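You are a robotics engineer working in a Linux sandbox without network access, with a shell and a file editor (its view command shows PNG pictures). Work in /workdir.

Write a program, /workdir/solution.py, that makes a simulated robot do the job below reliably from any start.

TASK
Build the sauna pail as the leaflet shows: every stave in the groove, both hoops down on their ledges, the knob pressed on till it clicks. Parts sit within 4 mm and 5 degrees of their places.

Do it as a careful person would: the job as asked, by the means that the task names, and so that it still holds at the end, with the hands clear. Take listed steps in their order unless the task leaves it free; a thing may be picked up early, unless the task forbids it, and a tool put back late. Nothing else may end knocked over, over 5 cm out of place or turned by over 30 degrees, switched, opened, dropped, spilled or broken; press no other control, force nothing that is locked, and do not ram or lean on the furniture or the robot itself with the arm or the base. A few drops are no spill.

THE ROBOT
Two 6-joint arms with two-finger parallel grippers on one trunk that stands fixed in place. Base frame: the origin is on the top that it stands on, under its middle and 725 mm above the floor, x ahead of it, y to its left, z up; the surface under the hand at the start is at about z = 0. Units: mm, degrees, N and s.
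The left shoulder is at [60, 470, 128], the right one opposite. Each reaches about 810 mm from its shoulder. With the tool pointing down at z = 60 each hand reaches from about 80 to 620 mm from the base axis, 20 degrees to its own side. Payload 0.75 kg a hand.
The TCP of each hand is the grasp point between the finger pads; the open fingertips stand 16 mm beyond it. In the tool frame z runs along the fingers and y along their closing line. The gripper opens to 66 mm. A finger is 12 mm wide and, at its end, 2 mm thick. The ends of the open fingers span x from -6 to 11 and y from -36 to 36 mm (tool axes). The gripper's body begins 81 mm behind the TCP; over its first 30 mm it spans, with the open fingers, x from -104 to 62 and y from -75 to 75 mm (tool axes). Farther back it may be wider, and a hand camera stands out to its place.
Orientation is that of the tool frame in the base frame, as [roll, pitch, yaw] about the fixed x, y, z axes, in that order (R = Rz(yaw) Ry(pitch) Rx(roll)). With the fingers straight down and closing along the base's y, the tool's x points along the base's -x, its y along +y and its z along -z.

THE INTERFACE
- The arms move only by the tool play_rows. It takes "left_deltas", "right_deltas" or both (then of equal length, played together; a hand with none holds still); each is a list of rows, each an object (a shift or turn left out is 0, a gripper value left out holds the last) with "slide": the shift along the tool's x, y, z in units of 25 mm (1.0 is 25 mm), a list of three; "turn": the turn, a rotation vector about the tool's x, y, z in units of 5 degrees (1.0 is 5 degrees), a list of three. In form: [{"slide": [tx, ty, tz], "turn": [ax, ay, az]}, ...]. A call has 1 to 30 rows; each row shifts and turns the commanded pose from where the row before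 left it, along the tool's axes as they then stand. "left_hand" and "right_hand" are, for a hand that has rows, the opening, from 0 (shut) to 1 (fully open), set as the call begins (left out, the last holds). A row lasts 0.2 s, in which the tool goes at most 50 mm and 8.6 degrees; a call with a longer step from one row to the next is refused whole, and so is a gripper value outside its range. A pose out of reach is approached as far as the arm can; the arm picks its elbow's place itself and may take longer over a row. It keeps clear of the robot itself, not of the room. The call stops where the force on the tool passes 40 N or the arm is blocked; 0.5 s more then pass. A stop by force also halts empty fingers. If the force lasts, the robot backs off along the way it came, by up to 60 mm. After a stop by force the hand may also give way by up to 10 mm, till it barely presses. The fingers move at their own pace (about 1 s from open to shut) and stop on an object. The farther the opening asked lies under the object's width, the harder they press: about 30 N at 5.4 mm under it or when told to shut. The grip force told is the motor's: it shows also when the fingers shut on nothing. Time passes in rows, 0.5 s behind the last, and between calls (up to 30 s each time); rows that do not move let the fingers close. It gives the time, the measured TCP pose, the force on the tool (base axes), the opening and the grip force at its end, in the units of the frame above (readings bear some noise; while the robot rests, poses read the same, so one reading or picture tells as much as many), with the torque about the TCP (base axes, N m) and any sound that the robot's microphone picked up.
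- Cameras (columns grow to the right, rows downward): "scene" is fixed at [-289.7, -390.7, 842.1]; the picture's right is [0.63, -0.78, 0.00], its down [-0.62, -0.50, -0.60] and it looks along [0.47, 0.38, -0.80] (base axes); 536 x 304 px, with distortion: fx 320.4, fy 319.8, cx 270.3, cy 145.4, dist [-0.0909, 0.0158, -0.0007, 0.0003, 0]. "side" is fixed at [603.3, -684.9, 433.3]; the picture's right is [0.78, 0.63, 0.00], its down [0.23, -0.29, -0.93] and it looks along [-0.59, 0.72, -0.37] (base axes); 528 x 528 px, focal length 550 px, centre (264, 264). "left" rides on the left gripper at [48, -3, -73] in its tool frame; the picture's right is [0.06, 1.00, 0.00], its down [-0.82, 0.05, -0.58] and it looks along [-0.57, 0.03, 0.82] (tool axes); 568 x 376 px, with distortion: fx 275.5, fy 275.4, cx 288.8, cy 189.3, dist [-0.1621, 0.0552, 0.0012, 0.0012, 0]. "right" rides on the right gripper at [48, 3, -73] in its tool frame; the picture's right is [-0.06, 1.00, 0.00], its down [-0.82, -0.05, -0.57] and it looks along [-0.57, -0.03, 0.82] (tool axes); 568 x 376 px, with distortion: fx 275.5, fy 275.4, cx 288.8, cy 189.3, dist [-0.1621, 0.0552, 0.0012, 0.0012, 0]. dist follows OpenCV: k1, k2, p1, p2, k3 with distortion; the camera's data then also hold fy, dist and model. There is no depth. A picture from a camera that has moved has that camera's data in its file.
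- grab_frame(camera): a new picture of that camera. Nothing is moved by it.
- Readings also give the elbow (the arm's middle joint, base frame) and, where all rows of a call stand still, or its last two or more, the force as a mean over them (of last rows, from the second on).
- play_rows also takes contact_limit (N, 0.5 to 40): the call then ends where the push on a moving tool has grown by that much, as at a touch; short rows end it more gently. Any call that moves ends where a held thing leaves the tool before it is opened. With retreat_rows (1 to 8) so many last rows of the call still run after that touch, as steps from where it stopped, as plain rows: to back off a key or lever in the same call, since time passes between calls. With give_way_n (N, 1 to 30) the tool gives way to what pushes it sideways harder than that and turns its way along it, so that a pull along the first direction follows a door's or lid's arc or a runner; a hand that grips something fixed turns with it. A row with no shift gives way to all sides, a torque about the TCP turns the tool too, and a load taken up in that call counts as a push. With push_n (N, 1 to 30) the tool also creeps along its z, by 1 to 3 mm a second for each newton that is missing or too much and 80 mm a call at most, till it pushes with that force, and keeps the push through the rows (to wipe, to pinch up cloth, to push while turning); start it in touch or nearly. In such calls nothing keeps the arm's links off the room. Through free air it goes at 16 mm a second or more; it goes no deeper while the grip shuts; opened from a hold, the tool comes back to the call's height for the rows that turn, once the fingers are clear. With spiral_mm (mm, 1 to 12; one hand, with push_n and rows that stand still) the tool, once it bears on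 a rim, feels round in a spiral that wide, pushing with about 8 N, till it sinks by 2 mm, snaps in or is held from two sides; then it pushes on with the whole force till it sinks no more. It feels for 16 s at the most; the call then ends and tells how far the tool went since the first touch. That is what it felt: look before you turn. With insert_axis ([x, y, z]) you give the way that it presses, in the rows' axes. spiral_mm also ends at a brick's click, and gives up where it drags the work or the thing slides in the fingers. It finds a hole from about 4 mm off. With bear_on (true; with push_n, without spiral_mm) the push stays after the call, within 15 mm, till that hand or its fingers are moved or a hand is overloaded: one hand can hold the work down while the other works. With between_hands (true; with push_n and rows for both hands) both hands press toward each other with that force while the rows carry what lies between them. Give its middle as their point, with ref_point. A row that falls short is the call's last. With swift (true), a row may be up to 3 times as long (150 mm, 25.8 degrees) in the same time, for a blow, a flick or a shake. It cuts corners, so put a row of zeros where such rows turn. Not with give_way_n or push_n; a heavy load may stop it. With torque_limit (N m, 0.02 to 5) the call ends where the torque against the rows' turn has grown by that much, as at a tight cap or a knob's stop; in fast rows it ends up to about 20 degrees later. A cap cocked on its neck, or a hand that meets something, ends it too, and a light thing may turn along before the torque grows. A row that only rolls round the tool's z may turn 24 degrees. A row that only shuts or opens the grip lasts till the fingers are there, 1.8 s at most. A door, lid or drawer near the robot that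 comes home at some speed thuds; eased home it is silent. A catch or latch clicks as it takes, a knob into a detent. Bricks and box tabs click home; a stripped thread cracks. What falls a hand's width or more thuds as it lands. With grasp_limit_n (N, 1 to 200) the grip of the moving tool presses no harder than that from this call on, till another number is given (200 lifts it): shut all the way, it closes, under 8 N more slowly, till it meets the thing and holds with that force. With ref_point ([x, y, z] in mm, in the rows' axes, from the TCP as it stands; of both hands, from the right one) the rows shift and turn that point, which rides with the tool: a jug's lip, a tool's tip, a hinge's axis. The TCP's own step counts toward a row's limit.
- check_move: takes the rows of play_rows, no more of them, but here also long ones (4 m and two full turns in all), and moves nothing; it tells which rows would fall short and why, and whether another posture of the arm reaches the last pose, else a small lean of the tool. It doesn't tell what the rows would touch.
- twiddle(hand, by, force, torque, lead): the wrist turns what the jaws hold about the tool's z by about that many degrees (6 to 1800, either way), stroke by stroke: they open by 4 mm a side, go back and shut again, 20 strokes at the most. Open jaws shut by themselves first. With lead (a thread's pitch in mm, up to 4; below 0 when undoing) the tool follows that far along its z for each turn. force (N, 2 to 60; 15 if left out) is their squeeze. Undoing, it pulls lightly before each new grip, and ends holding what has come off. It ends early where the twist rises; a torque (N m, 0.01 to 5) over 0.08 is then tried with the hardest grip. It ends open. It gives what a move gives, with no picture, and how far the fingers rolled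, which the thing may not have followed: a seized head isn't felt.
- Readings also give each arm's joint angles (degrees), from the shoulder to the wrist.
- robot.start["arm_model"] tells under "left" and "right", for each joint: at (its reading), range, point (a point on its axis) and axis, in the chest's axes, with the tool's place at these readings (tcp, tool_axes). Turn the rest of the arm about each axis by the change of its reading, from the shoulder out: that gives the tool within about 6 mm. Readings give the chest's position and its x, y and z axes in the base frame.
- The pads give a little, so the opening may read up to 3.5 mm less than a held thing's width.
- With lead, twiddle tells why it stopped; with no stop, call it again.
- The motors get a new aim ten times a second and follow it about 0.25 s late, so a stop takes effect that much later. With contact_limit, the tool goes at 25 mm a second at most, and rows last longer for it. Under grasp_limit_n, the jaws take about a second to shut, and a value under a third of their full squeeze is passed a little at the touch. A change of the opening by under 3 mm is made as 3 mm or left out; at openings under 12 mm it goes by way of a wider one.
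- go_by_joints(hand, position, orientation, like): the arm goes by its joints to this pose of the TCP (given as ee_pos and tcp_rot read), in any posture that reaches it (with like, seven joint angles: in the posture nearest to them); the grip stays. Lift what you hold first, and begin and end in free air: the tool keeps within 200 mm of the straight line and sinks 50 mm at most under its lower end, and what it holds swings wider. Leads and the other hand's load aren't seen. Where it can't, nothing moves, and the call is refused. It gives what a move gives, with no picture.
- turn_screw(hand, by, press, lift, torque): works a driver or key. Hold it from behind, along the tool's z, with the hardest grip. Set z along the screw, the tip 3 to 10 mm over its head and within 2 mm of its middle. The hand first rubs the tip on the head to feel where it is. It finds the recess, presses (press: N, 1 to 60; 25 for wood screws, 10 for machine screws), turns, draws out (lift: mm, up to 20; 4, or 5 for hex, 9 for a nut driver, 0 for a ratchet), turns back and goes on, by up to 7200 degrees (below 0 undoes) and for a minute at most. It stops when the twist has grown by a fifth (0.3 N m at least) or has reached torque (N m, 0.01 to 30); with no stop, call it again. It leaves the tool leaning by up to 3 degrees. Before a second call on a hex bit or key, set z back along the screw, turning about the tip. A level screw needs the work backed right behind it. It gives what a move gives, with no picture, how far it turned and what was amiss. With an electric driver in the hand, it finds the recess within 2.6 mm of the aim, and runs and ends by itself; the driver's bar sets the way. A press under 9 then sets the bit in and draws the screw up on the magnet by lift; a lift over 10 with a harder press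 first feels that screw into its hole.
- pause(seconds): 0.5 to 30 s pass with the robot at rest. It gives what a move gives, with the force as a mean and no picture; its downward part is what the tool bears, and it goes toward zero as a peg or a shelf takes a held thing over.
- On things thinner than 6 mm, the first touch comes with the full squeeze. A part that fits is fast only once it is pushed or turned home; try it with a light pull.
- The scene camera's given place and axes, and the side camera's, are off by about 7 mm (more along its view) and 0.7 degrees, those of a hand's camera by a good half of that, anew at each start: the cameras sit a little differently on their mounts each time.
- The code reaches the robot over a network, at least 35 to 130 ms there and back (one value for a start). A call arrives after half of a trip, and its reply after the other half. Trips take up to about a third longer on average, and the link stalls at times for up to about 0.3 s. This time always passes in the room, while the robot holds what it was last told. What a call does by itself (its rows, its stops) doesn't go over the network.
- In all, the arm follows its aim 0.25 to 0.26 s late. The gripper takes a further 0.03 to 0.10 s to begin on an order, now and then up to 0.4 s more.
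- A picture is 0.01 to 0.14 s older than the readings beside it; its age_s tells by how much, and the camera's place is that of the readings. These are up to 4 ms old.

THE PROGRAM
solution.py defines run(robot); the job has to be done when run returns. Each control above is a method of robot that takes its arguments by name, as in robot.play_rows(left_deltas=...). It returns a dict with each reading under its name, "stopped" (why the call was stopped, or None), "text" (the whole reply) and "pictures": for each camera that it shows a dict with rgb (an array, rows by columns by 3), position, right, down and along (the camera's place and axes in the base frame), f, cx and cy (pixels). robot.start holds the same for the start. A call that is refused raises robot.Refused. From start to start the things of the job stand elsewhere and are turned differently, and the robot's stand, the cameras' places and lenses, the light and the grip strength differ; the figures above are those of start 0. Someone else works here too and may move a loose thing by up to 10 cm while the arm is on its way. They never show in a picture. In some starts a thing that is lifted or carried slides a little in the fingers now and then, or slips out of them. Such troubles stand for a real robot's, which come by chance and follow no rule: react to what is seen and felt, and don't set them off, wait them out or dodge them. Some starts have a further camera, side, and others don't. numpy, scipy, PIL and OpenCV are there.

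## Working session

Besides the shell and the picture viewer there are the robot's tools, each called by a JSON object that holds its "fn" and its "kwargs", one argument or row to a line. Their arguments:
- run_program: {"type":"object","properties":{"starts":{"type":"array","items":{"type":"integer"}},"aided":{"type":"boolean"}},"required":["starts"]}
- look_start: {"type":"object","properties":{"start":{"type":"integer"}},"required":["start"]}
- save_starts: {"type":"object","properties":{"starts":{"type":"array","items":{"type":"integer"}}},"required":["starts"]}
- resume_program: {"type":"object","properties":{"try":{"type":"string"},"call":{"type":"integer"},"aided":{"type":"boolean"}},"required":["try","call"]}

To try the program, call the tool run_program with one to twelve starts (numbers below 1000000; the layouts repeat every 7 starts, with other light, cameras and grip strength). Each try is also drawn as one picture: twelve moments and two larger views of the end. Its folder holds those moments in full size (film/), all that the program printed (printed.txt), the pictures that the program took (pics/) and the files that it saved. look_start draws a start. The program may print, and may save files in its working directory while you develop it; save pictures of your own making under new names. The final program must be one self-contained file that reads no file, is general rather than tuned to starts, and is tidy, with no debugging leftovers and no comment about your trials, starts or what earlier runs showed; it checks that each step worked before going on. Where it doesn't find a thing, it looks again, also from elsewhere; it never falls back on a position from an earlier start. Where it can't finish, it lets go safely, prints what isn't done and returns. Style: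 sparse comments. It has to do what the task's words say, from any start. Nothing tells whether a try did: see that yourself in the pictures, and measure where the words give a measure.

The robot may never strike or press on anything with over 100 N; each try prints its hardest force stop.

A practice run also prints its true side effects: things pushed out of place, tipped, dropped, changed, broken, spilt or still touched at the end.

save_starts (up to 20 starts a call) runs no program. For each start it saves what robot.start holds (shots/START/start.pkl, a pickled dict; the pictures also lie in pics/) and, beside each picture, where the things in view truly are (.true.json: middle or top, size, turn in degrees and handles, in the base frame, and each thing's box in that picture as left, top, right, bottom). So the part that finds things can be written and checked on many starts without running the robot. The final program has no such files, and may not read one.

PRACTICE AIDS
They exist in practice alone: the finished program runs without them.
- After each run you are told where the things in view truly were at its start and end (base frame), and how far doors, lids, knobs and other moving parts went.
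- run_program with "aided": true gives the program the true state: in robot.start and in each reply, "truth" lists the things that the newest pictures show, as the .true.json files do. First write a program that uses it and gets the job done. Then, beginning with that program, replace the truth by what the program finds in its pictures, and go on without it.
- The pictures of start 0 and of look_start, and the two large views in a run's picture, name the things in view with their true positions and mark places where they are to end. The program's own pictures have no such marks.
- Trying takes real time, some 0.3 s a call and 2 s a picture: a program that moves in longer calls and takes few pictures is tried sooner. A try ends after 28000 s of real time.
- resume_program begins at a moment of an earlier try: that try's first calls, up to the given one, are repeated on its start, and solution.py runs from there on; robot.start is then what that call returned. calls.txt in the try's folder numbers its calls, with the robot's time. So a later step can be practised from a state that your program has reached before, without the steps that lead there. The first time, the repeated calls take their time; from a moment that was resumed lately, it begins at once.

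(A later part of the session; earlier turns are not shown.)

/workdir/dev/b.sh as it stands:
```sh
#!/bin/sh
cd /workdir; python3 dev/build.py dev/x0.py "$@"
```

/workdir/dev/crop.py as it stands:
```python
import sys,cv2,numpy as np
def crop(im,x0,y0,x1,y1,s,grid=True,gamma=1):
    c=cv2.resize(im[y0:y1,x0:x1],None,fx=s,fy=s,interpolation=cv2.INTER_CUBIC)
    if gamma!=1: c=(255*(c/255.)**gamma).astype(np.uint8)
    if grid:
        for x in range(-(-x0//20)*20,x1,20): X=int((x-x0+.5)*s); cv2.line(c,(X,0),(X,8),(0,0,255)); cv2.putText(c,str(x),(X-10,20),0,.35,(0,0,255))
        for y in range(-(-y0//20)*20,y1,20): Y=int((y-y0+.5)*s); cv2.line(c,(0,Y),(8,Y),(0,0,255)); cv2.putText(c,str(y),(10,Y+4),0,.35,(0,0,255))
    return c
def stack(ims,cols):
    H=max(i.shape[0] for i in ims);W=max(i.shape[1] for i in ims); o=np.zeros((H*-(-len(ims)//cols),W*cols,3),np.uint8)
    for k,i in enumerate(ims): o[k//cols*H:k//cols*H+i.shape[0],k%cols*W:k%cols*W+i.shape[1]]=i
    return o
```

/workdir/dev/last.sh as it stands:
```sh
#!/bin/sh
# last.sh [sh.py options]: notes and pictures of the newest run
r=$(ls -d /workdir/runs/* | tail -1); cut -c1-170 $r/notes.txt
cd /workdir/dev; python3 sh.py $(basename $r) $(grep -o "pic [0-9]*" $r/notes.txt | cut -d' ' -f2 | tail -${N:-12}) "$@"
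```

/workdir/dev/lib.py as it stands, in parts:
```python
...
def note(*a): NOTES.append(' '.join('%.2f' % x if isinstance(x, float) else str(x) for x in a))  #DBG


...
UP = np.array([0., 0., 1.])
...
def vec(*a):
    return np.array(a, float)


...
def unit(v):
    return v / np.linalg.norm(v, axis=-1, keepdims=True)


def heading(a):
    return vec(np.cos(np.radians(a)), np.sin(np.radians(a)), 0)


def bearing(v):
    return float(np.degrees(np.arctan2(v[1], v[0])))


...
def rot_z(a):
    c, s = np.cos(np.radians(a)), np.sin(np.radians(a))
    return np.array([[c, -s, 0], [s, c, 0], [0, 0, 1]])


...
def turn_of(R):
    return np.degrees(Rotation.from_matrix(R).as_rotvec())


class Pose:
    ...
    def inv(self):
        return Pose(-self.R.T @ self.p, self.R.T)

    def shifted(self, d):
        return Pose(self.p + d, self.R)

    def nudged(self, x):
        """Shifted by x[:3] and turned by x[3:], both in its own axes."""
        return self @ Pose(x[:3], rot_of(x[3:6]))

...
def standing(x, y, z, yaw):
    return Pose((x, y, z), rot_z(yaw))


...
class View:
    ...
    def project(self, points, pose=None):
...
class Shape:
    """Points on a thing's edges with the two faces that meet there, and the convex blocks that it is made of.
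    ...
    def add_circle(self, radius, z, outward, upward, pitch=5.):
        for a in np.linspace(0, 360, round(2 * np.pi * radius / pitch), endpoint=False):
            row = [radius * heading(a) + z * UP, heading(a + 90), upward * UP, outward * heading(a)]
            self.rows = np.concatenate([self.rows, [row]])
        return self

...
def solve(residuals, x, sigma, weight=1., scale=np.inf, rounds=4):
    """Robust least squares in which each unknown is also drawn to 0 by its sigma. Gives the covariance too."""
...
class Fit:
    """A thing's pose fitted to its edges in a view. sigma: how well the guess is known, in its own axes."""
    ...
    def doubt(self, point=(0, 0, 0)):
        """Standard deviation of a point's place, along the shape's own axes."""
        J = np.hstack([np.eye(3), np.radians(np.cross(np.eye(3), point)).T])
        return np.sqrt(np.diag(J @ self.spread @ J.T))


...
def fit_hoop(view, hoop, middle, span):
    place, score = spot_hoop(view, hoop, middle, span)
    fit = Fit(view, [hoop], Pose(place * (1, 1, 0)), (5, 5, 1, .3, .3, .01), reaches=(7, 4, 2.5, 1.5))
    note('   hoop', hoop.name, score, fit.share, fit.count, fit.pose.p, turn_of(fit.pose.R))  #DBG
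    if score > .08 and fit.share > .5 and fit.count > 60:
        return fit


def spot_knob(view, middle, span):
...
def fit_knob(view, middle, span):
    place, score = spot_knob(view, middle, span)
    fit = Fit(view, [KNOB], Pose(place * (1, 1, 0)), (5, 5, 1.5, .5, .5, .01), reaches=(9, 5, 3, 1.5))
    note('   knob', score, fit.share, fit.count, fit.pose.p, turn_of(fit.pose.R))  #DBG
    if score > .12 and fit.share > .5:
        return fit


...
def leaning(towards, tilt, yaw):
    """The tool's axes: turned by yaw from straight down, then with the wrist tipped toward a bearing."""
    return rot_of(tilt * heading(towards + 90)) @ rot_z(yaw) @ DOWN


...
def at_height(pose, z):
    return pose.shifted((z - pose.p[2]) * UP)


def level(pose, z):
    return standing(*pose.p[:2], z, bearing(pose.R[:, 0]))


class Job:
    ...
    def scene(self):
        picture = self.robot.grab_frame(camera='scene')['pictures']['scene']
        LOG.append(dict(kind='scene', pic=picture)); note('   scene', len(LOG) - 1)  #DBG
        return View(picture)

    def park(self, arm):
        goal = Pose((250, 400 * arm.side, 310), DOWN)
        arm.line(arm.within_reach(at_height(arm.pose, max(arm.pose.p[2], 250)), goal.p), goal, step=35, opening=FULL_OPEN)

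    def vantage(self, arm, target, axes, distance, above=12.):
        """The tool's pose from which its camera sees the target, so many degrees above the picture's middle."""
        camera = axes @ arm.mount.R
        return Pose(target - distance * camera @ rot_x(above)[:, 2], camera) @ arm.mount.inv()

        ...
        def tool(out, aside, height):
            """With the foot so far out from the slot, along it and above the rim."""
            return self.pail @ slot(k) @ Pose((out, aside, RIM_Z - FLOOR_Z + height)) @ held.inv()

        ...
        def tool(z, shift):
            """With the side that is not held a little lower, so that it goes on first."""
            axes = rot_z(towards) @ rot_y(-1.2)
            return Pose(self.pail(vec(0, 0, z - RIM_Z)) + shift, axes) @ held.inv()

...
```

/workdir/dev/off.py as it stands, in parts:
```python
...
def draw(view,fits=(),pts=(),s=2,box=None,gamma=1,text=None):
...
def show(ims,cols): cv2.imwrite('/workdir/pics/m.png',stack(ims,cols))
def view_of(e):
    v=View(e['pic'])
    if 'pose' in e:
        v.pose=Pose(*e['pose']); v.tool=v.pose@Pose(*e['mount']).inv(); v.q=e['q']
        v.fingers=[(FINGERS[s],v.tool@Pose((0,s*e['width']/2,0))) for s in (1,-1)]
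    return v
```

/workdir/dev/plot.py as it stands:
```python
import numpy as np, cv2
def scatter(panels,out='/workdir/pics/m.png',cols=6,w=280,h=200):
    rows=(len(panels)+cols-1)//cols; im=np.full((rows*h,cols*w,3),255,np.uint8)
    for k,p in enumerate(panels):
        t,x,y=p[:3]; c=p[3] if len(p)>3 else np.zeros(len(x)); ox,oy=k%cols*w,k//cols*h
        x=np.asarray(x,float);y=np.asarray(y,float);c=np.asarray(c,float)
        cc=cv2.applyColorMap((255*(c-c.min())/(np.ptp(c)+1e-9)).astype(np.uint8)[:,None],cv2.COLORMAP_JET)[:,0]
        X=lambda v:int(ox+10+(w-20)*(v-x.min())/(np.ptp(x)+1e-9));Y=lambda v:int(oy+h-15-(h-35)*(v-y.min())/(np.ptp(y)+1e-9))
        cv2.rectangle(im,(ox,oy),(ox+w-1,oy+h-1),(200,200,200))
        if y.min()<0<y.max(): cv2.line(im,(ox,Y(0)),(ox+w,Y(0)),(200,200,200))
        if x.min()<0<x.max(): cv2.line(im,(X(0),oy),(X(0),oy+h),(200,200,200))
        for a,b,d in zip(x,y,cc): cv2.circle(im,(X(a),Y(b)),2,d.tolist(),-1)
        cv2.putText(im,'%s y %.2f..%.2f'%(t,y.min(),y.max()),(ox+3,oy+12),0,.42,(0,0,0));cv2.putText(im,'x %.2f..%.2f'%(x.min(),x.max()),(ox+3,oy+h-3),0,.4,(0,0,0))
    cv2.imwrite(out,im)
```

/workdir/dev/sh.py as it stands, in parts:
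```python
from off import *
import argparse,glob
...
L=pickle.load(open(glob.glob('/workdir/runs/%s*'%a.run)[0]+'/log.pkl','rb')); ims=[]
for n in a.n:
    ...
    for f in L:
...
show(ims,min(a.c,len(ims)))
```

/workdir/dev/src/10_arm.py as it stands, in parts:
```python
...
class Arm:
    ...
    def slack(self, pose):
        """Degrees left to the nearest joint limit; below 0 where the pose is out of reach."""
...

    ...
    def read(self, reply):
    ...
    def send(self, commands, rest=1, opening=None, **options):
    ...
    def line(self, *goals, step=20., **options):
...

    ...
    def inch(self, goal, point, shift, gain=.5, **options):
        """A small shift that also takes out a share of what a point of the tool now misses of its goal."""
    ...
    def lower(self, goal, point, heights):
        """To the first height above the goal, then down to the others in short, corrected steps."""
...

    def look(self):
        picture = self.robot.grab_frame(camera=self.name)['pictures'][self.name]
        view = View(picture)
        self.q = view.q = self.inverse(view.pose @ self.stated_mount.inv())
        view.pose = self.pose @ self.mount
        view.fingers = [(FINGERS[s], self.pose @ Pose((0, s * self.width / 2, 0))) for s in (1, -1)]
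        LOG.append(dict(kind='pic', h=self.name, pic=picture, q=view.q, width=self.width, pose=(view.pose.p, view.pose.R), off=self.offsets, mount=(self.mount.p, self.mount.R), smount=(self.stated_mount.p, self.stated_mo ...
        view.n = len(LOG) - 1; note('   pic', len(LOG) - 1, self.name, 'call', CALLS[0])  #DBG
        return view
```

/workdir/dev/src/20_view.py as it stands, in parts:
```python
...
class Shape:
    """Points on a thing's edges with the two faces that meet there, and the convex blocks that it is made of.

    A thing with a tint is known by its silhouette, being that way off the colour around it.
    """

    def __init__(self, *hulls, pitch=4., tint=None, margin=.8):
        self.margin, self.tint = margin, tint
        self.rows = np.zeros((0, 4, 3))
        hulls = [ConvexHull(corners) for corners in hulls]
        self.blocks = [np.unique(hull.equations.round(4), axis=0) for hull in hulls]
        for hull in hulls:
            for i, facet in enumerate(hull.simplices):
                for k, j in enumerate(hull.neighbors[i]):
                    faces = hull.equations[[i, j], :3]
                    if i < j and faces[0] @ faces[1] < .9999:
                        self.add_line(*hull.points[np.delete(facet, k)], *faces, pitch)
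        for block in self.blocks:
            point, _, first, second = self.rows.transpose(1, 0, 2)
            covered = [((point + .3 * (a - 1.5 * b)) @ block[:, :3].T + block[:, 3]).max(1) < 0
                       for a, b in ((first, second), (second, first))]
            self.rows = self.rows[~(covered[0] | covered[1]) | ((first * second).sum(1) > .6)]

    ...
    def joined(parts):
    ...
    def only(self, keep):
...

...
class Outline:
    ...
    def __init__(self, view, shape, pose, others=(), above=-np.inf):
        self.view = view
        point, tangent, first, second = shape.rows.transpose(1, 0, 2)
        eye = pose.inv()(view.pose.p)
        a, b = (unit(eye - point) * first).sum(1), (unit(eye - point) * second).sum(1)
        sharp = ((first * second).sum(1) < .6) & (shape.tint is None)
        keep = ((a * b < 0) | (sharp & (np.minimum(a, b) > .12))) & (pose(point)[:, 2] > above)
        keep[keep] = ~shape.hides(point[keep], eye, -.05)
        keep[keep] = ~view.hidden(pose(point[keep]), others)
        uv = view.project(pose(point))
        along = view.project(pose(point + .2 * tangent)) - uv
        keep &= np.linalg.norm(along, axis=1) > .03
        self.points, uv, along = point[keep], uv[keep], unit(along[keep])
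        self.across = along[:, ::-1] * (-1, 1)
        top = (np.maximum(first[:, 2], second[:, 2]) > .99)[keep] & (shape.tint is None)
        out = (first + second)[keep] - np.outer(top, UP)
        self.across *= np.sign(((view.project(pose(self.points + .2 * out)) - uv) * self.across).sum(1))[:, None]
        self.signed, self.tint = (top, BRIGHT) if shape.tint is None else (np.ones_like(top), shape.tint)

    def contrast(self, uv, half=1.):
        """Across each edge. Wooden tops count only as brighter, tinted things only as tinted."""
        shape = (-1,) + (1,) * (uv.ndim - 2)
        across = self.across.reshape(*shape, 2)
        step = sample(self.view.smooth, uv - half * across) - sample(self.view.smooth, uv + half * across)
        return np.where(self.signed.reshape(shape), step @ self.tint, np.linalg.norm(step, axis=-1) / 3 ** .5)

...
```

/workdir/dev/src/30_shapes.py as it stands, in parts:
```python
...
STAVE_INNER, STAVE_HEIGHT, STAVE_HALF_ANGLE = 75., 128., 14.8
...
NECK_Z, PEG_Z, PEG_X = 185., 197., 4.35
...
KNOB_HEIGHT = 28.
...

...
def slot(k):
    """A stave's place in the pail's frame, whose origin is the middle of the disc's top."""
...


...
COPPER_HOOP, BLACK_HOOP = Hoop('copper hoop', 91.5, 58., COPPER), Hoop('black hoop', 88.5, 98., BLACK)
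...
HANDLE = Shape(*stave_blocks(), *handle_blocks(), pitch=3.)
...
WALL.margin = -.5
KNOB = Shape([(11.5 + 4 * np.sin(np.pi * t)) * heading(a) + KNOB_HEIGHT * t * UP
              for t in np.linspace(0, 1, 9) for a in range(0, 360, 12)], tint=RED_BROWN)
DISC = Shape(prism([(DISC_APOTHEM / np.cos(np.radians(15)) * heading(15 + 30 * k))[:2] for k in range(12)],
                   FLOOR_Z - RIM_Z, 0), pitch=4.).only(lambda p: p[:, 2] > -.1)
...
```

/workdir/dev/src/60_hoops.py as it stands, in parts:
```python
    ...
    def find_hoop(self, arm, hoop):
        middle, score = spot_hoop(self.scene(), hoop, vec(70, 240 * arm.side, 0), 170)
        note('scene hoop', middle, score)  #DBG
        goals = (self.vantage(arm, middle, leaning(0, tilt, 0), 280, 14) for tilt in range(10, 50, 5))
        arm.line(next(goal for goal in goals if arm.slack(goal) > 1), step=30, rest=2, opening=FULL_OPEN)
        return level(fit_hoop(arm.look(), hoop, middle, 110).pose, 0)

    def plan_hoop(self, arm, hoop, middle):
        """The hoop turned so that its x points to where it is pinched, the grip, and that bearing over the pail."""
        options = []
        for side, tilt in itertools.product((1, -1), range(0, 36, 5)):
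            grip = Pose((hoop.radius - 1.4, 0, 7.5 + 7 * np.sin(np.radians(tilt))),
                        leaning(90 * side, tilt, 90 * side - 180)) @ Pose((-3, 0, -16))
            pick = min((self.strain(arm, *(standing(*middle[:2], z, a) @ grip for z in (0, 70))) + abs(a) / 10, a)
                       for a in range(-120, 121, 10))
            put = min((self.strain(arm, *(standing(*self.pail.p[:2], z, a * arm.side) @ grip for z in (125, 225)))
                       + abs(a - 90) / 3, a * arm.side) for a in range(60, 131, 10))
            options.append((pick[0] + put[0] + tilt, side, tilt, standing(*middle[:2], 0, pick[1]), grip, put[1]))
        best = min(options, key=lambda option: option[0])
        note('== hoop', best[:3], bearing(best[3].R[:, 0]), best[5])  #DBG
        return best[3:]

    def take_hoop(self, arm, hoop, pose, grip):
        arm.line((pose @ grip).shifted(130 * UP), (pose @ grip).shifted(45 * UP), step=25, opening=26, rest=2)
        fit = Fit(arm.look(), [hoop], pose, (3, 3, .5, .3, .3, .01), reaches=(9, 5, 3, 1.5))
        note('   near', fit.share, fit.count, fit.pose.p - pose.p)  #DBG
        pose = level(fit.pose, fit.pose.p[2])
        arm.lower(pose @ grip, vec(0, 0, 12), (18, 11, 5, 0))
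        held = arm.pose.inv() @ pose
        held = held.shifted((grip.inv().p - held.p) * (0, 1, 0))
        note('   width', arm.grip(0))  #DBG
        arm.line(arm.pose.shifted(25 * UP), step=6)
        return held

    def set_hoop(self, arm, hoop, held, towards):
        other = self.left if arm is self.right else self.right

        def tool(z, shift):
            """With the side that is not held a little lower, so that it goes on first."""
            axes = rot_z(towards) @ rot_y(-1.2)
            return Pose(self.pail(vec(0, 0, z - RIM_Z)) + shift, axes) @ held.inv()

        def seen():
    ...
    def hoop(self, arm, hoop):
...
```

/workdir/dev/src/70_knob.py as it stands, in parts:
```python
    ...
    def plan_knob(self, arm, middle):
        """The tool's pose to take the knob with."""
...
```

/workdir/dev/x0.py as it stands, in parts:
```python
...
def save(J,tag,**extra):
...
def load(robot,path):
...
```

View /workdir/pics/m.png

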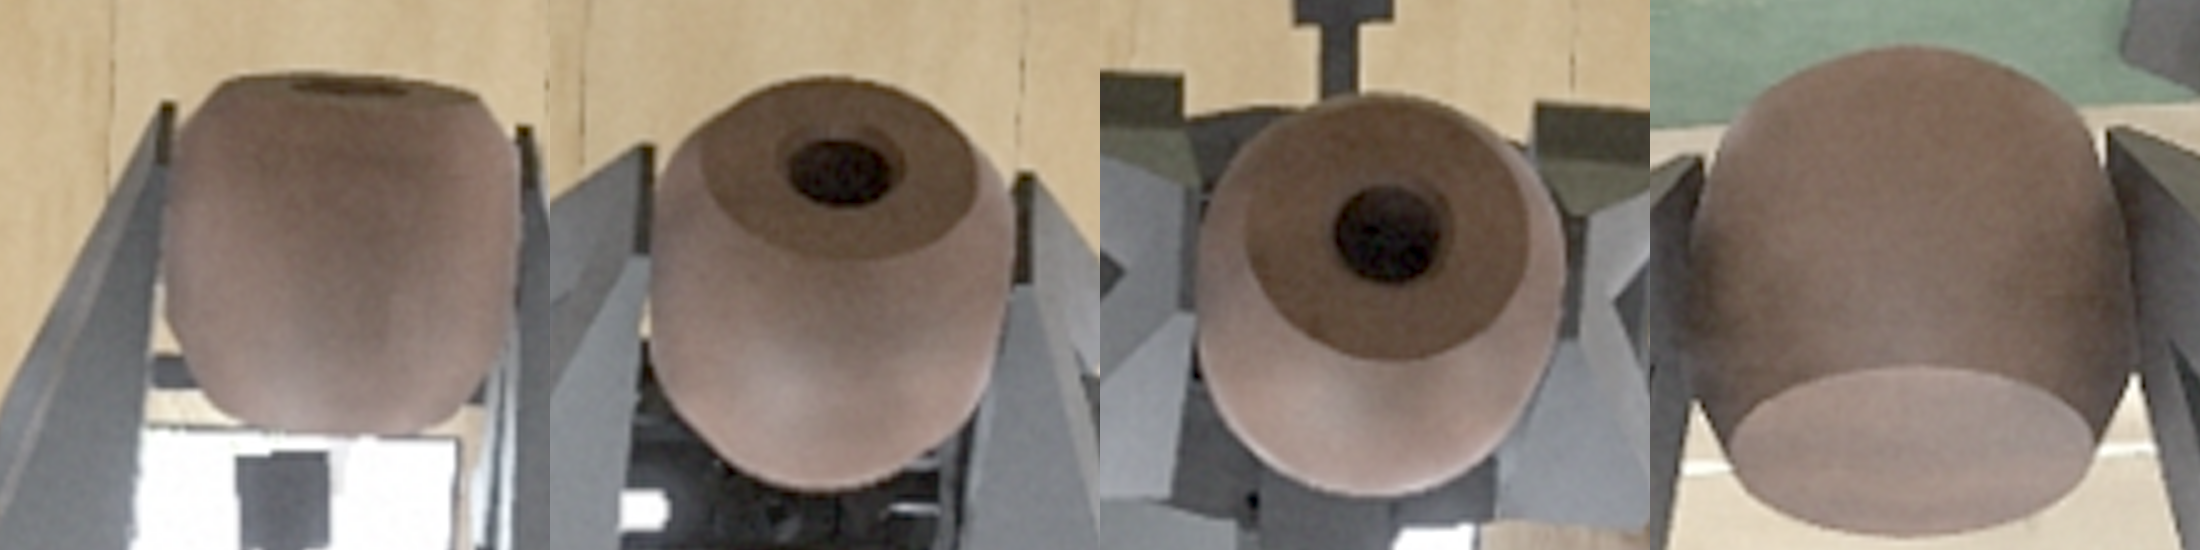

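```bash
cd /workdir/dev; cat > t7.py <<'EOF'
from off import *
L=pickle.load(open('/workdir/runs/023_start1/log.pkl','rb')); S=pickle.load(open('/workdir/runs/023_start1/state_knob.pkl','rb')); held=Pose(*S['extra']['held'])
Z=vec(0,3.5,7,14,20,24,28)
def mk(R): return [Shape([r*heading(a)+z*UP for r,z in zip(R,Z) for a in range(0,360,12)],tint=RED_BROWN), Shape().add_circle(R[-1],28,1,1,2.)]
R=vec(11.3,13.6,15.3,15.5,15.3,13.7,11.5)
V=[];P=[]
for n,m in ((98,None),(109,None),(113,113),(121,121),(127,121),(131,133),(137,139)):
    v=view_of(L[n]); V.append(v); P.append(Pose((65.2,-140.8,0)) if m is None else view_of(L[m]).tool@held)
    if m and n==m: v.fingers=[]
for it in range(4):
    sh=mk(R); F=[Fit(v,sh if i<4 else sh[:1],p,(3,3,3,3,3,.01),reaches=(10,6,3,2) if it==0 else (3,2)) for i,(v,p) in enumerate(zip(V,P))]; P=[f.pose for f in F]
    def res(x):
        out=[]
        for i,f in enumerate(F):
            pose=f.pose.nudged(np.r_[x[7+5*i:12+5*i],0])
            for o in f.outlines:
                pts=o.points.copy(); pts[:,:2]+=unit(pts[:,:2])*np.interp(pts[:,2],Z,x[:7])[:,None]
                out.append(((o.view.project(pose(pts))-o.found)*o.across).sum(1))
        return np.concatenate(out)
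    w=np.concatenate([o.weight for f in F for o in f.outlines])
    x,C=solve(res,np.zeros(7+5*len(F)),[1,1,1,.05,1,1,1]+[3,3,3,3,3]*len(F),2*w,.7); R=R+x[:7]; print(R,np.sqrt(np.diag(C))[:7],[round(f.share,2) for f in F])
for i in (2,3): h=V[i].tool.inv()@P[i]; print((held.inv()@h).p,turn_of(held.R.T@h.R),F[i].doubt())
ims=[]
for v,f in zip(V,F): u=v.project(f.pose(vec(0,0,14))); ims.append(draw(v,[f],s=3,box=(u[0]-65,u[1]-65,u[0]+65,u[1]+65),gamma=.7))
show(ims,4)
EOF
python3 t7.py
```

```text
[10.53 13.79 15.16 15.5  15.66 14.07 11.97] [0.28 0.25 0.19 0.05 0.14 0.13 0.11] [0.59, 0.49, 0.41, 0.43, 0.65, 0.41, 0.3]
[10.36 13.58 15.21 15.51 15.76 14.12 12.07] [0.32 0.23 0.19 0.05 0.14 0.13 0.11] [0.6, 0.53, 0.41, 0.58, 0.67, 0.41, 0.33]
[10.3  13.54 15.22 15.52 15.77 14.12 12.08] [0.31 0.22 0.18 0.05 0.14 0.14 0.11] [0.61, 0.53, 0.41, 0.58, 0.67, 0.41, 0.3]
[10.3  13.53 15.21 15.53 15.76 14.13 12.08] [0.31 0.24 0.18 0.05 0.14 0.14 0.11] [0.62, 0.53, 0.41, 0.58, 0.65, 0.39, 0.3]
[-1.78  0.87 -0.22] [0.08 0.2  0.  ] [0.63 0.39 0.29]
[-1.75  0.83 -0.24] [0.09 0.22 0.  ] [0.22 0.18 0.15]
```

View /workdir/pics/m.png

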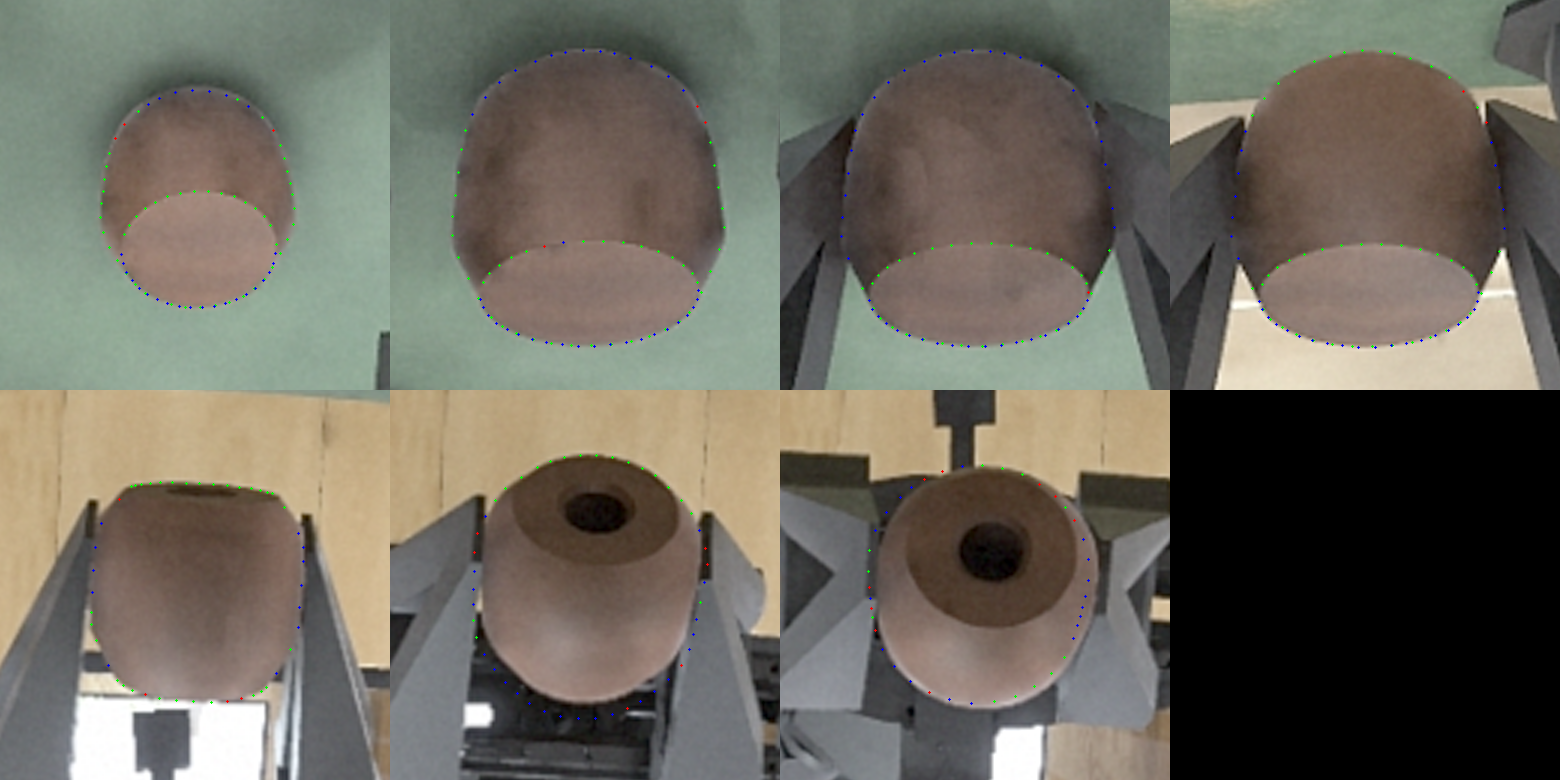

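```bash
cd /workdir/dev; python3 - <<'EOF'
p='src/30_shapes.py'; s=open(p).read()
s=s.replace('''KNOB = Shape([(11.5 + 4 * np.sin(np.pi * t)) * heading(a) + KNOB_HEIGHT * t * UP
              for t in np.linspace(0, 1, 9) for a in range(0, 360, 12)], tint=RED_BROWN)
''','''KNOB = Shape([r * heading(a) + z * UP for r, z in ((10.8, 0), (15.2, 6), (15.6, 21), (12, KNOB_HEIGHT))
              for a in range(0, 360, 12)], pitch=2.5, pale=False)
PEG = Shape.joined([(HANDLE.only(lambda p: p[:, 2] > STAVE_HEIGHT + 1), Pose((-PEG_X, 0, -PEG_Z)))])
''').replace("COPPER, BLACK, RED_BROWN = vec(.4, -.3, -.4), vec(-.1, -.7, 0), vec(.5, -.8, -.05)","COPPER, BLACK = vec(.4, -.3, -.4), vec(-.1, -.7, 0)")
open(p,'w').write(s)
p='src/20_view.py'; s=open(p).read()
s=s.replace("tint=None, margin=.8):\n        self.margin, self.tint = margin, tint","tint=None, pale=True, margin=.8):\n        self.margin, self.tint, self.pale = margin, tint, pale and tint is None")
s=s.replace("[keep] & (shape.tint is None)","[keep] & shape.pale").replace("being that way off the colour around it.","being that way off the colour around it.\n    The tops of a pale thing are brighter than what lies around them.")
s=s.replace('''        """Across each edge. Wooden tops count only as brighter, tinted things only as tinted."""\n''','')
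open(p,'w').write(s)
p='src/10_arm.py'; s=open(p).read()
s=s.replace("    def look(self):",'''    def press(self, depth, step=3., give=.4):
        """Down by at most the depth, till the tool follows a step by less than a share of it. Tells if it did."""
        for _ in range(int(np.ceil(depth / step))):
            before = self.pose.p[2]
            done = self.send([self.command.shifted(-step * UP)], rest=1)
            note('     press', before - self.pose.p[2], self.pose.p, self.reply[self.name + '_force'])  #DBG
            if not done or before - self.pose.p[2] < give * step:
                return True
        return False

    def look(self):''')
open(p,'w').write(s)
p='src/60_hoops.py'; s=open(p).read()
s=s.replace("0, 7.5 + 7 * np.sin","0, 7 * np.sin").replace("return level(fit_hoop(arm.look(), hoop, middle, 110).pose, 0)","return fit_hoop(arm.look(), hoop, middle, 110).pose").replace("standing(*middle[:2], 0, pick[1])","standing(*middle, pick[1])")
a=s.index("    def take_hoop"); b=s.index("    def set_hoop")
s=s[:a]+'''    def take_hoop(self, arm, hoop, pose, grip):
        arm.line((pose @ grip).shifted(140 * UP), (pose @ grip).shifted(55 * UP), step=25, opening=26, rest=2)
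        fit = Fit(arm.look(), [hoop], pose, (3, 1.5, 2, .3, .3, .01), reaches=(9, 5, 3, 1.5))
        note('   near', fit.share, fit.count, fit.pose.p - pose.p)  #DBG
        tool = level(fit.pose, pose.p[2]) @ grip
        arm.lower(tool, vec(0, 0, 12), (25, 16, 7))
        arm.press(18)
        table = (arm.pose @ grip.inv()).p[2]
        arm.line(arm.pose.shifted(5 * UP))
        note('   table', table, (arm.pose @ grip.inv()).p[2] - table)  #DBG
        note('   width', arm.grip(0))  #DBG
        held = arm.pose.inv() @ level(arm.pose @ grip.inv(), table)
        arm.line(arm.pose.shifted(25 * UP), step=6)
        return held

'''+s[b:]
s=s.replace("for z in (125, 225)","for z in (132, 230)")
open(p,'w').write(s)
EOF
cat >> src/70_knob.py <<'EOF'

    def find_knob(self, arm):
        middle, score = spot_knob(self.scene(), vec(40, -120, 0), 100)
        goals = (self.vantage(arm, middle, leaning(-35, tilt, -215), 210, 14) for tilt in range(10, 60, 3))
        goal = next(goal for goal in goals if arm.slack(goal) > 1)
        arm.line(at_height(goal, 260), goal, step=30, rest=2, opening=50)
        return level(fit_knob(arm.look(), middle, 100).pose, 0)

    def take_knob(self, arm, pose):
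        grip = pose.inv() @ self.plan_knob(arm, pose.p)
        arm.line((pose @ grip @ Pose((0, 0, -15))).shifted(30 * UP), step=15, rest=2)
        fit = Fit(arm.look(), [KNOB], pose, (3, 3, 3, .3, .3, .01), reaches=(12, 7, 3, 2))
        note('   near', fit.share, fit.count, fit.pose.p - pose.p, '+-', fit.doubt())  #DBG
        pose = level(fit.pose, fit.pose.p[2])
        arm.lower(pose @ grip, vec(3, 0, 7), (22, 14, 7, 0))
        held = arm.pose.inv() @ pose
        held = held.shifted(-held(vec(0, 0, 14)) * (0, 1, 0))
        note('   width', arm.grip(0))  #DBG
        arm.line(arm.pose.shifted(40 * UP), step=8)
        return held

    def set_knob(self, arm, held):
        peg = self.pail @ slot(0) @ Pose((PEG_X, 0, PEG_Z))
        yaw = -135 - bearing(-held.R.T[:, 2])

        def tool(height):
            return peg @ Pose(height * UP, rot_z(yaw)) @ held.inv()

        def seen():
            view = arm.look()
            knob = Fit(view, [KNOB], arm.pose @ held, (1.5, 1.5, 1.5, 2, 2, .01), reaches=(8, 4, 2.5, 1.5))
            top = Fit(view, [PEG], peg, (2, 2, 2, .3, .3, 1), [(KNOB, knob.pose)], reaches=(10, 6, 3, 1.5))
            note('   knob', knob.share, knob.count, (held.inv() @ arm.pose.inv() @ knob.pose).p, '+-', knob.doubt(), 'peg', top.share, top.count, (peg.inv() @ top.pose).p, '+-', top.doubt())  #DBG
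            note('   rel', top.pose.inv()(knob.pose.p), turn_of(top.pose.R.T @ knob.pose.R @ rot_z(-yaw)))  #DBG
            return arm.pose.inv() @ knob.pose, top.pose

        arm.line(arm.pose.shifted(vec(40, -60, 190)), tool(50), tool(16), step=20, rest=2)
        L = self.left; g = self.vantage(L, peg.p, leaning(bearing(peg.R[:, 0]) + 135, 55, bearing(peg.R[:, 0]) - 45), 190, 18); note(L.slack(g), g.p); L.line(g.shifted(vec(0, 60, 40)), g, step=25, rest=2)  #DBG
        held, peg = seen()
        L.look()  #DBG
        arm.lower(tool(0), held.p, (11, 8, 5))
        held, peg = seen()
        L.look()  #DBG
        arm.inch(tool(5), held.p, -3.5 * UP)
        held, peg = seen()
        L.look()  #DBG
        save(self, 'peg', held=held, peg=peg)  #DBG
        arm.inch(tool(1.5), held.p, -4 * UP, .3)
        note('   rel', peg.inv()(arm.pose(held.p)))  #DBG
        for i in range(6):
            arm.press(3)
            note('   rel', peg.inv()(arm.pose(held.p)))  #DBG
        L.look()  #DBG
        seen()
        arm.grip(50)
        arm.line(arm.pose.shifted(40 * UP), step=10)
        L.look()  #DBG
EOF
cat > x6.py <<'EOF'

def run(robot):
    J=load(robot,'/workdir/runs/021_start1/state_copper.pkl'); L,R=J.arms
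    J.park(L); J.park(R)
    J.hoop(R,BLACK_HOOP); save(J,'black')
    J.park(L); J.park(R)
    held=J.take_knob(R,J.find_knob(R)); save(J,'knob',held=held)
    J.set_knob(R,held)
EOF
./b.sh dev/x6.py; python3 -c "import lib"
```

```text
(no output)
```

{"fn": "resume_program", "kwargs": {
  "try": "021_start1",
  "call": 465,
  "aided": true
}}

```text
start 1: the program ran to its end; ended at 813 s after 73 calls; force stops 1, the hardest at 44 N; side effects: none; picture: runs/024_start1/film.png
truly, at the start (base frame, mm): pail bottom middle [207.0, -26.0, 16.0], turned -95.0 degrees; handle stave middle [319.0, 233.0, 111.0], turned -106.0 degrees; stave middle [306.0, 185.0, 76.0], turned -106.0 degrees; stave middle [292.0, 137.0, 76.0], turned -106.0 degrees; stave middle [261.0, 249.0, 76.0], turned -106.0 degrees; stave middle [248.0, 201.0, 76.0], turned -106.0 degrees; stave middle [234.0, 153.0, 76.0], turned -106.0 degrees; stave middle [323.0, -232.0, 76.0], turned -93.0 degrees; stave middle [321.0, -282.0, 76.0], turned -93.0 degrees; stave middle [319.0, -332.0, 76.0], turned -93.0 degrees; stave middle [263.0, -229.0, 76.0], turned -93.0 degrees; stave middle [261.0, -279.0, 76.0], turned -93.0 degrees; stave middle [259.0, -329.0, 76.0], turned -93.0 degrees; copper hoop middle [73.0, 193.0, 9.0], turned -90.0 degrees; black hoop middle [71.0, -279.0, 9.0], turned -100.0 degrees; grip knob middle [67.0, -137.0, 14.0], turned -73.0 degrees
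truly, at the end (base frame, mm): pail bottom middle [246.0, -22.0, 16.0], turned -74.0 degrees; handle stave middle [325.0, 1.0, 105.0], turned 16.0 degrees; stave middle [166.0, -1.0, 70.0], turned 166.0 degrees; stave middle [266.0, 58.0, 70.0], turned 76.0 degrees; stave middle [187.0, 36.0, 70.0], turned 135.0 degrees; stave middle [223.0, 57.0, 70.0], turned 106.0 degrees; stave middle [303.0, 38.0, 70.0], turned 46.0 degrees; stave middle [227.0, -103.0, 70.0], turned -103.0 degrees; stave middle [306.0, -79.0, 70.0], turned -44.0 degrees; stave middle [326.0, -42.0, 70.0], turned -14.0 degrees; stave middle [166.0, -44.0, 70.0], turned -164.0 degrees; stave middle [189.0, -82.0, 70.0], turned -134.0 degrees; stave middle [270.0, -102.0, 70.0], turned -74.0 degrees; copper hoop middle [246.0, -22.0, 73.0], turned -4.0 degrees; black hoop middle [245.0, -17.0, 130.0], turned 167.0 degrees; grip knob middle [322.0, 0.0, 206.0], turned -161.0 degrees
```

```bash
cd /workdir/dev; N=20 ./last.sh -c 5 -s 1.2 -b 130 0 450 240
```

```text
   scene 5
scene hoop [  69. -283.    9.] 0.23058581
   pic 9 right call 470
   hoop black hoop 0.40122366 0.99 104 [  71.36 -282.72   -5.68] [0.02 0.14 0.  ]
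== hoop (0.0, 1, 0) 0.00 -90
   pic 14 right call 472
   near 0.49 19 [0.08 1.51 5.87]
     inch [-0. -0. -9.] -> [ 0.14 -0.19  0.15] [ 0.25  0.06 -0.02]
     inch [-0. -0. -9.] -> [-0.44  0.37  0.54] [0.29 0.2  0.19]
     press 1.61 [ 158.3  -283.26   16.26] [1.1, -2.6, 19.9]
   !! right ['stopped in row 2 (right hand): the force on the tool passed its limit at 44 N (the readings are from after the stop); the commanded pose is now the measured
     press -0.06 [ 158.68 -283.21   16.31] [-1.6, -1.3, 5.4]
   table 0.53 6.84
   width 2.50
   pic 39 left call 484
   wall 0.76 194 [242.87 -25.54 134.62] [-0.02 -0.01 16.31] +- [0.11 0.32 0.23]
   hoop 0.30 38 [  5.98   1.39 226.75] tilt [ 0.49  1.92 -0.  ] +- [1.96 0.68 0.45]
   pic 45 left call 486
   wall 0.92 235 [242.93 -25.71 134.21] [-0.04 -0.04 16.74] +- [0.11 0.28 0.22]
   hoop 0.66 88 [ 10.25  -0.01 165.15] tilt [-6.05 -2.08 -0.  ] +- [0.44 0.15 0.31]
   pic 51 left call 488
   wall 0.80 205 [242.93 -25.84 134.22] [ 0.01  0.02 16.44] +- [0.11 0.35 0.25]
   hoop 0.84 116 [  0.72  -0.36 148.12] tilt [-1.38 -0.64  0.  ] +- [0.39 0.14 0.27]
     inch [-0.  -0.  -3.5] -> [0.09 0.04 1.52] [ 0.24 -0.37  0.17]
     inch [-0. -0. -3.] -> [0.27 0.3  1.55] [ 0.34 -0.39  0.18]
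   pic 61 left call 492
   wall 0.57 147 [241.7  -21.5  135.59] [-0.82 -0.55 16.25] +- [0.13 0.56 0.32]
   hoop 0.78 112 [ -0.01  -2.39 137.67] tilt [-0.19  0.25 -0.01] +- [0.38 0.14 0.29]
     inch [-0. -0. -5.] -> [ 0.37 -1.55 -0.2 ] [ 0.32 -0.46  0.34]
     inch [-0. -0. -5.] -> [ 0.37 -0.18  3.37] [ 0.67 -0.55  0.31]
   pic 69 left call 495
   wall 0.39 100 [243.5  -25.73 133.99] [ 0.78  0.09 16.54] +- [0.13 0.57 0.36]
   hoop 0.84 123 [ -0.76   3.11 133.73] tilt [-0.63 -0.39 -0.  ] +- [0.36 0.13 0.28]
   pic 79 left call 499
   wall 0.81 210 [242.93 -26.07 133.76] [-0.14 -0.1  16.05] +- [0.1  0.25 0.2 ]
   hoop 0.51 74 [  0.53  -0.12 122.87] tilt [-3.36 -1.2  -0.  ] +- [0.21 0.41 0.37]
   pic 83 right call 500
   wall 0.64 187 [243.01 -26.47 133.63] [ 0.67  0.21 17.38] +- [0.2  0.4  0.23]
   hoop 0.38 42 [ -1.04  -2.32 138.7 ] tilt [-3.15 -3.69 -0.02] +- [0.5  0.7  0.54]
saved black call 500
   scene 91
   pic 97 right call 506
   knob 0.4058044 0.90 61 [  65.09 -139.82   -0.22] [ 0.11  0.03 -0.  ]
== knob (24, -30, 24) 2.21 20.66
   pic 102 right call 508
   near 0.82 53 [-0.6  -0.25 -0.06] +- [0.3  0.18 0.36]
     inch [-0. -0. -8.] -> [-0.23  1.01  1.93] [ 0.68 -0.58  0.5 ]
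     inch [-0. -0. -7.] -> [-1.01  0.58  1.11] [ 0.6  -0.47  0.59]
     inch [-0. -0. -7.] -> [-1.23  0.98  0.78] [ 0.76 -0.37  0.74]
   width 29.80
saved knob call 514
-10.85 [231.52  39.29 259.23]
   !! path beyond limits [ 28.88 -29.42 100.47 -58.84  57.12  23.5 ] [ 86.85   0.28 106.44  -5.32 102.28  77.96]
   pic 121 right call 517
   knob 0.76 41 [-1.16  0.59  2.01] +- [0.25 0.22 0.17] peg 0.65 57 [ 1.06  1.68 -1.81] +- [0.46 0.45 0.77]
   rel [-0.85 -2.59 27.49] [-0.66  0.23  1.94]
   pic 125 left call 518
     inch [-0. -0. -3.] -> [ 0.12 -0.57 -1.15] [ 0.07 -0.3  -0.12]
     inch [-0. -0. -3.] -> [-0.78  0.72  1.33] [ 0.29 -0.36 -0.02]
   pic 133 right call 522
   knob 0.83 45 [-0.24  0.23 -0.13] +- [0.24 0.21 0.16] peg 0.58 44 [0.49 0.88 0.46] +- [0.45 0.43 0.7 ]
   rel [-0.67 -0.82  5.43] [ 0.3  -0.57  0.03]
   pic 137 left call 523
     inch [-0.  -0.  -3.5] -> [-1.15 -0.17  1.06] [ 0.36 -0.39  0.06]
   pic 141 right call 525
   knob 0.80 43 [ 0.01  0.   -0.  ] +- [0.25 0.21 0.17] peg 0.69 52 [-0.15 -0.06 -0.66] +- [0.44 0.43 0.76]
   rel [-0.75 -0.74  2.8 ] [ 0.33 -0.5  -0.21]
   pic 145 left call 526
saved peg call 526
     inch [-0. -0. -4.] -> [-0.91  0.04  1.51] [ 0.4  -0.33 -0.17]
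   rel [-0.88  0.28 -0.99]
     press 3.12 [318.2   -1.54 217.88] [10.9, 17.4, 6.4]
   rel [-1.07  0.31 -4.11]
     press 2.76 [318.06  -1.8  215.12] [11.0, 17.2, 5.7]
   rel [-1.3   0.07 -6.86]
     press 0.73 [318.37  -1.26 214.38] [10.7, 19.0, 7.4]
   rel [-0.76  0.59 -7.6 ]
     press 0.06 [318.16  -1.49 214.32] [11.0, 17.0, 9.4]
   rel [-0.93  0.51 -7.65]
     press -0.07 [317.9   -1.97 214.39] [9.9, 17.3, 10.2]
   rel [-1.22  0.21 -7.57]
     press -0.08 [318.09  -1.56 214.47] [9.0, 15.0, 11.9]
   rel [-0.81  0.66 -7.49]
   pic 161 left call 534
   pic 163 right call 535
   knob 0.69 37 [ 0.27 -0.08  0.06] +- [0.26 0.19 0.17] peg 0.81 48 [ 0.8   1.02 -0.31] +- [0.5  0.48 0.79]
   rel [-1.65 -1.58 -7.8 ] [ 1.02 -1.26 -0.1 ]
   pic 171 left call 538
```

View /workdir/pics/m.png

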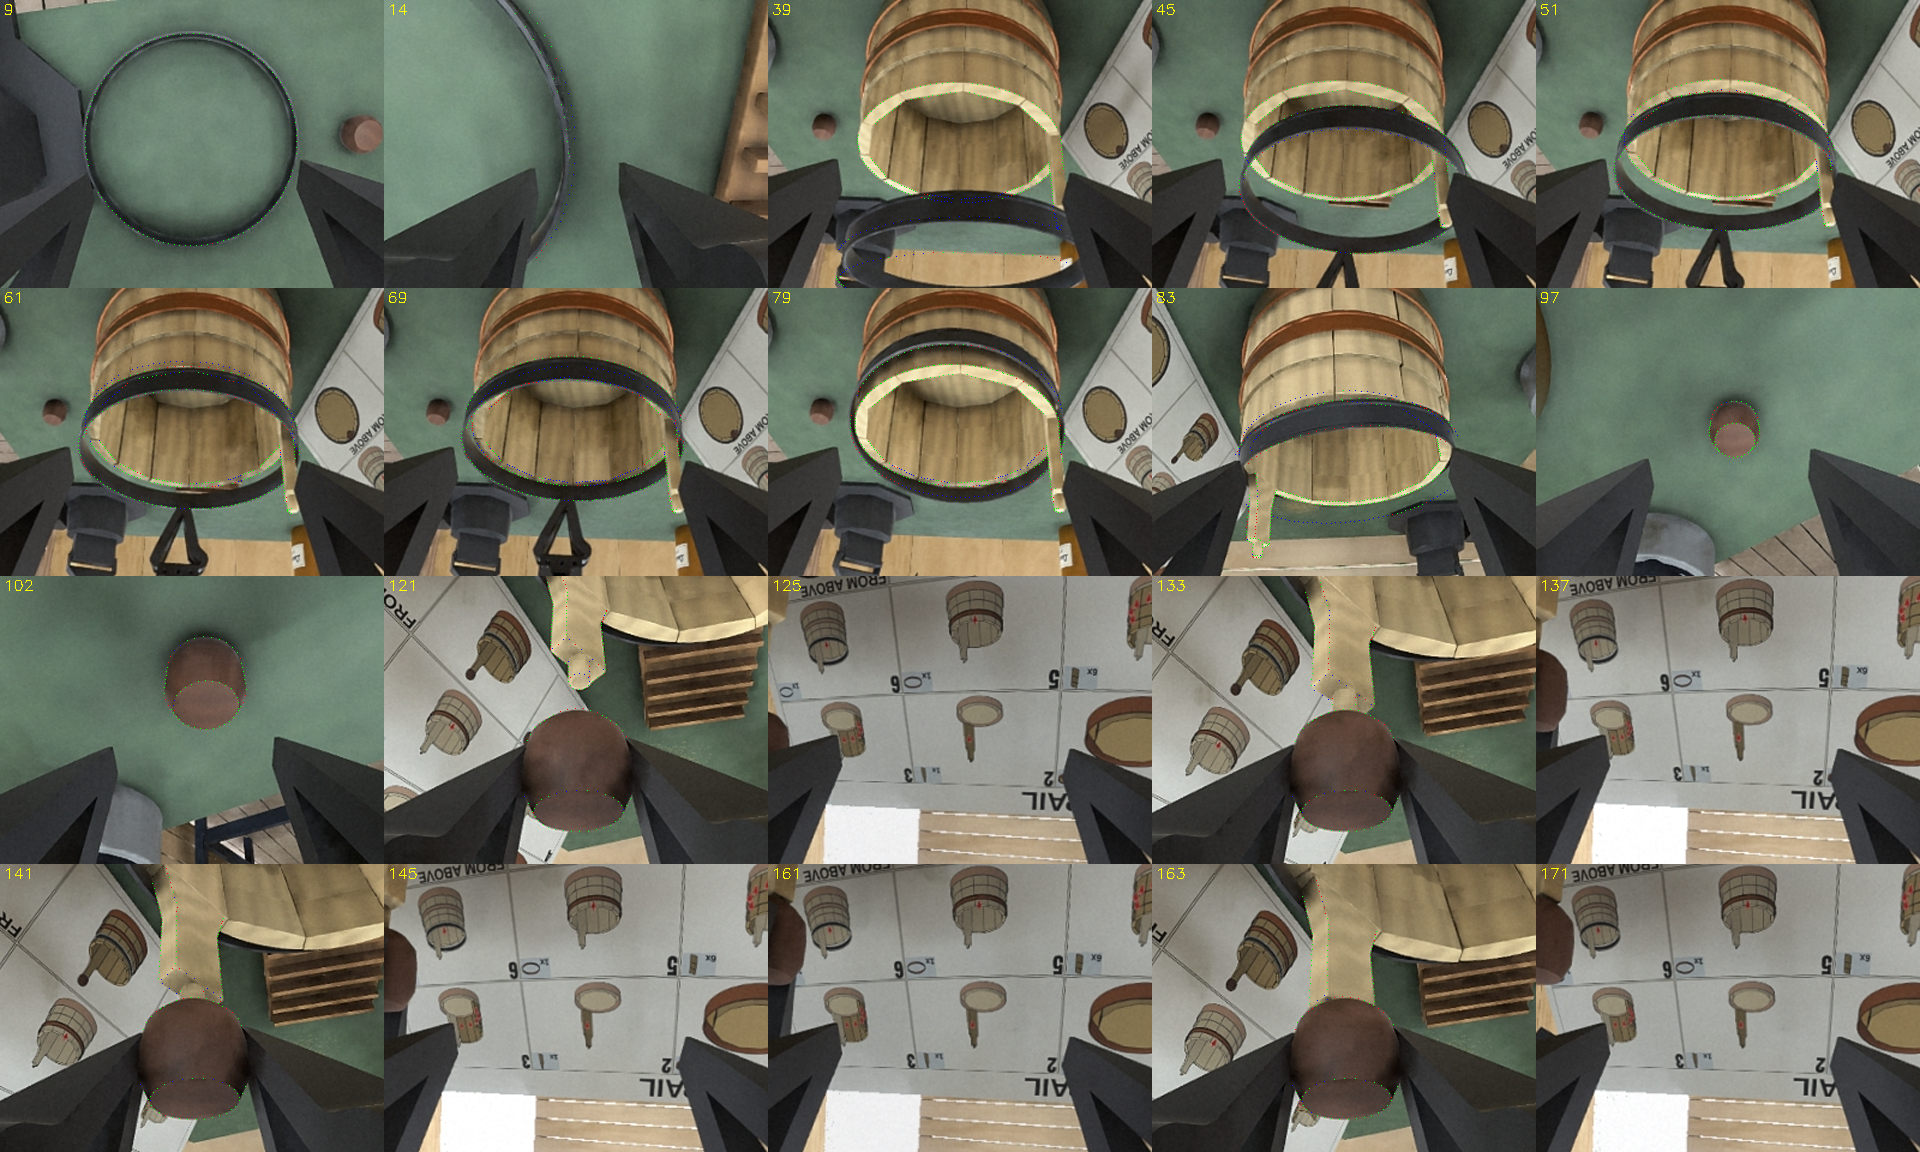

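```bash
cd /workdir/dev; cat > t6.py <<'EOF'
from off import *
L=pickle.load(open('/workdir/runs/024_start1/log.pkl','rb'))
ims=[draw(view_of(L[n]),s=4,box=(20,0,180,150),gamma=.8) for n in (145,161,171)]
show(ims,3)
for i in range(145,172):
    e=L[i]
    if e['kind']=='truth':
        t=e['truth']; t=t['things'] if isinstance(t,dict) else t
        print(i,[(x['centre'],x['tilt'],x['foot_top_z']) for x in t if 'knob' in x['name'] or 'handle' in x['name'] or 'black' in x['name']])
EOF
python3 t6.py
```

```text
146 [([325.0, 1.0, 105.0], 0, [6.0, 203.0]), ([245.0, -17.0, 130.0], 11, [97.0, 163.0]), ([322.0, 1.0, 213.0], 0, [199.0, 227.0])]
148 [([325.0, 1.0, 105.0], 0, [6.0, 203.0]), ([245.0, -17.0, 130.0], 11, [97.0, 163.0]), ([322.0, 1.0, 210.0], 0, [196.0, 224.0])]
150 [([325.0, 1.0, 105.0], 0, [6.0, 203.0]), ([245.0, -17.0, 130.0], 11, [97.0, 163.0]), ([321.0, 0.0, 207.0], 0, [193.0, 222.0])]
152 [([325.0, 1.0, 105.0], 0, [6.0, 203.0]), ([245.0, -17.0, 130.0], 12, [96.0, 163.0]), ([322.0, 1.0, 206.0], 0, [192.0, 221.0])]
154 [([325.0, 1.0, 105.0], 0, [6.0, 203.0]), ([245.0, -17.0, 130.0], 12, [96.0, 163.0]), ([322.0, 1.0, 206.0], 1, [192.0, 221.0])]
156 [([325.0, 1.0, 104.0], 0, [6.0, 203.0]), ([245.0, -17.0, 130.0], 12, [96.0, 163.0]), ([321.0, 0.0, 206.0], 1, [192.0, 221.0])]
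158 [([325.0, 1.0, 105.0], 0, [6.0, 203.0]), ([245.0, -17.0, 130.0], 12, [96.0, 163.0]), ([322.0, 1.0, 206.0], 1, [192.0, 221.0])]
160 [([325.0, 1.0, 105.0], 0, [6.0, 203.0]), ([245.0, -17.0, 130.0], 12, [96.0, 163.0]), ([322.0, 1.0, 206.0], 1, [192.0, 221.0])]
162 [([325.0, 1.0, 105.0], 0, [6.0, 203.0]), ([245.0, -17.0, 130.0], 12, [96.0, 163.0]), ([322.0, 1.0, 206.0], 1, [192.0, 221.0])]
166 [([325.0, 1.0, 105.0], 0, [6.0, 203.0]), ([245.0, -17.0, 130.0], 12, [96.0, 163.0]), ([322.0, 0.0, 206.0], 0, [192.0, 220.0])]
168 [([325.0, 1.0, 105.0], 0, [6.0, 203.0]), ([245.0, -17.0, 130.0], 12, [96.0, 163.0]), ([322.0, 0.0, 206.0], 0, [192.0, 220.0])]
170 [([325.0, 1.0, 105.0], 0, [6.0, 203.0]), ([245.0, -17.0, 130.0], 12, [96.0, 163.0]), ([322.0, 0.0, 206.0], 0, [192.0, 220.0])]
```

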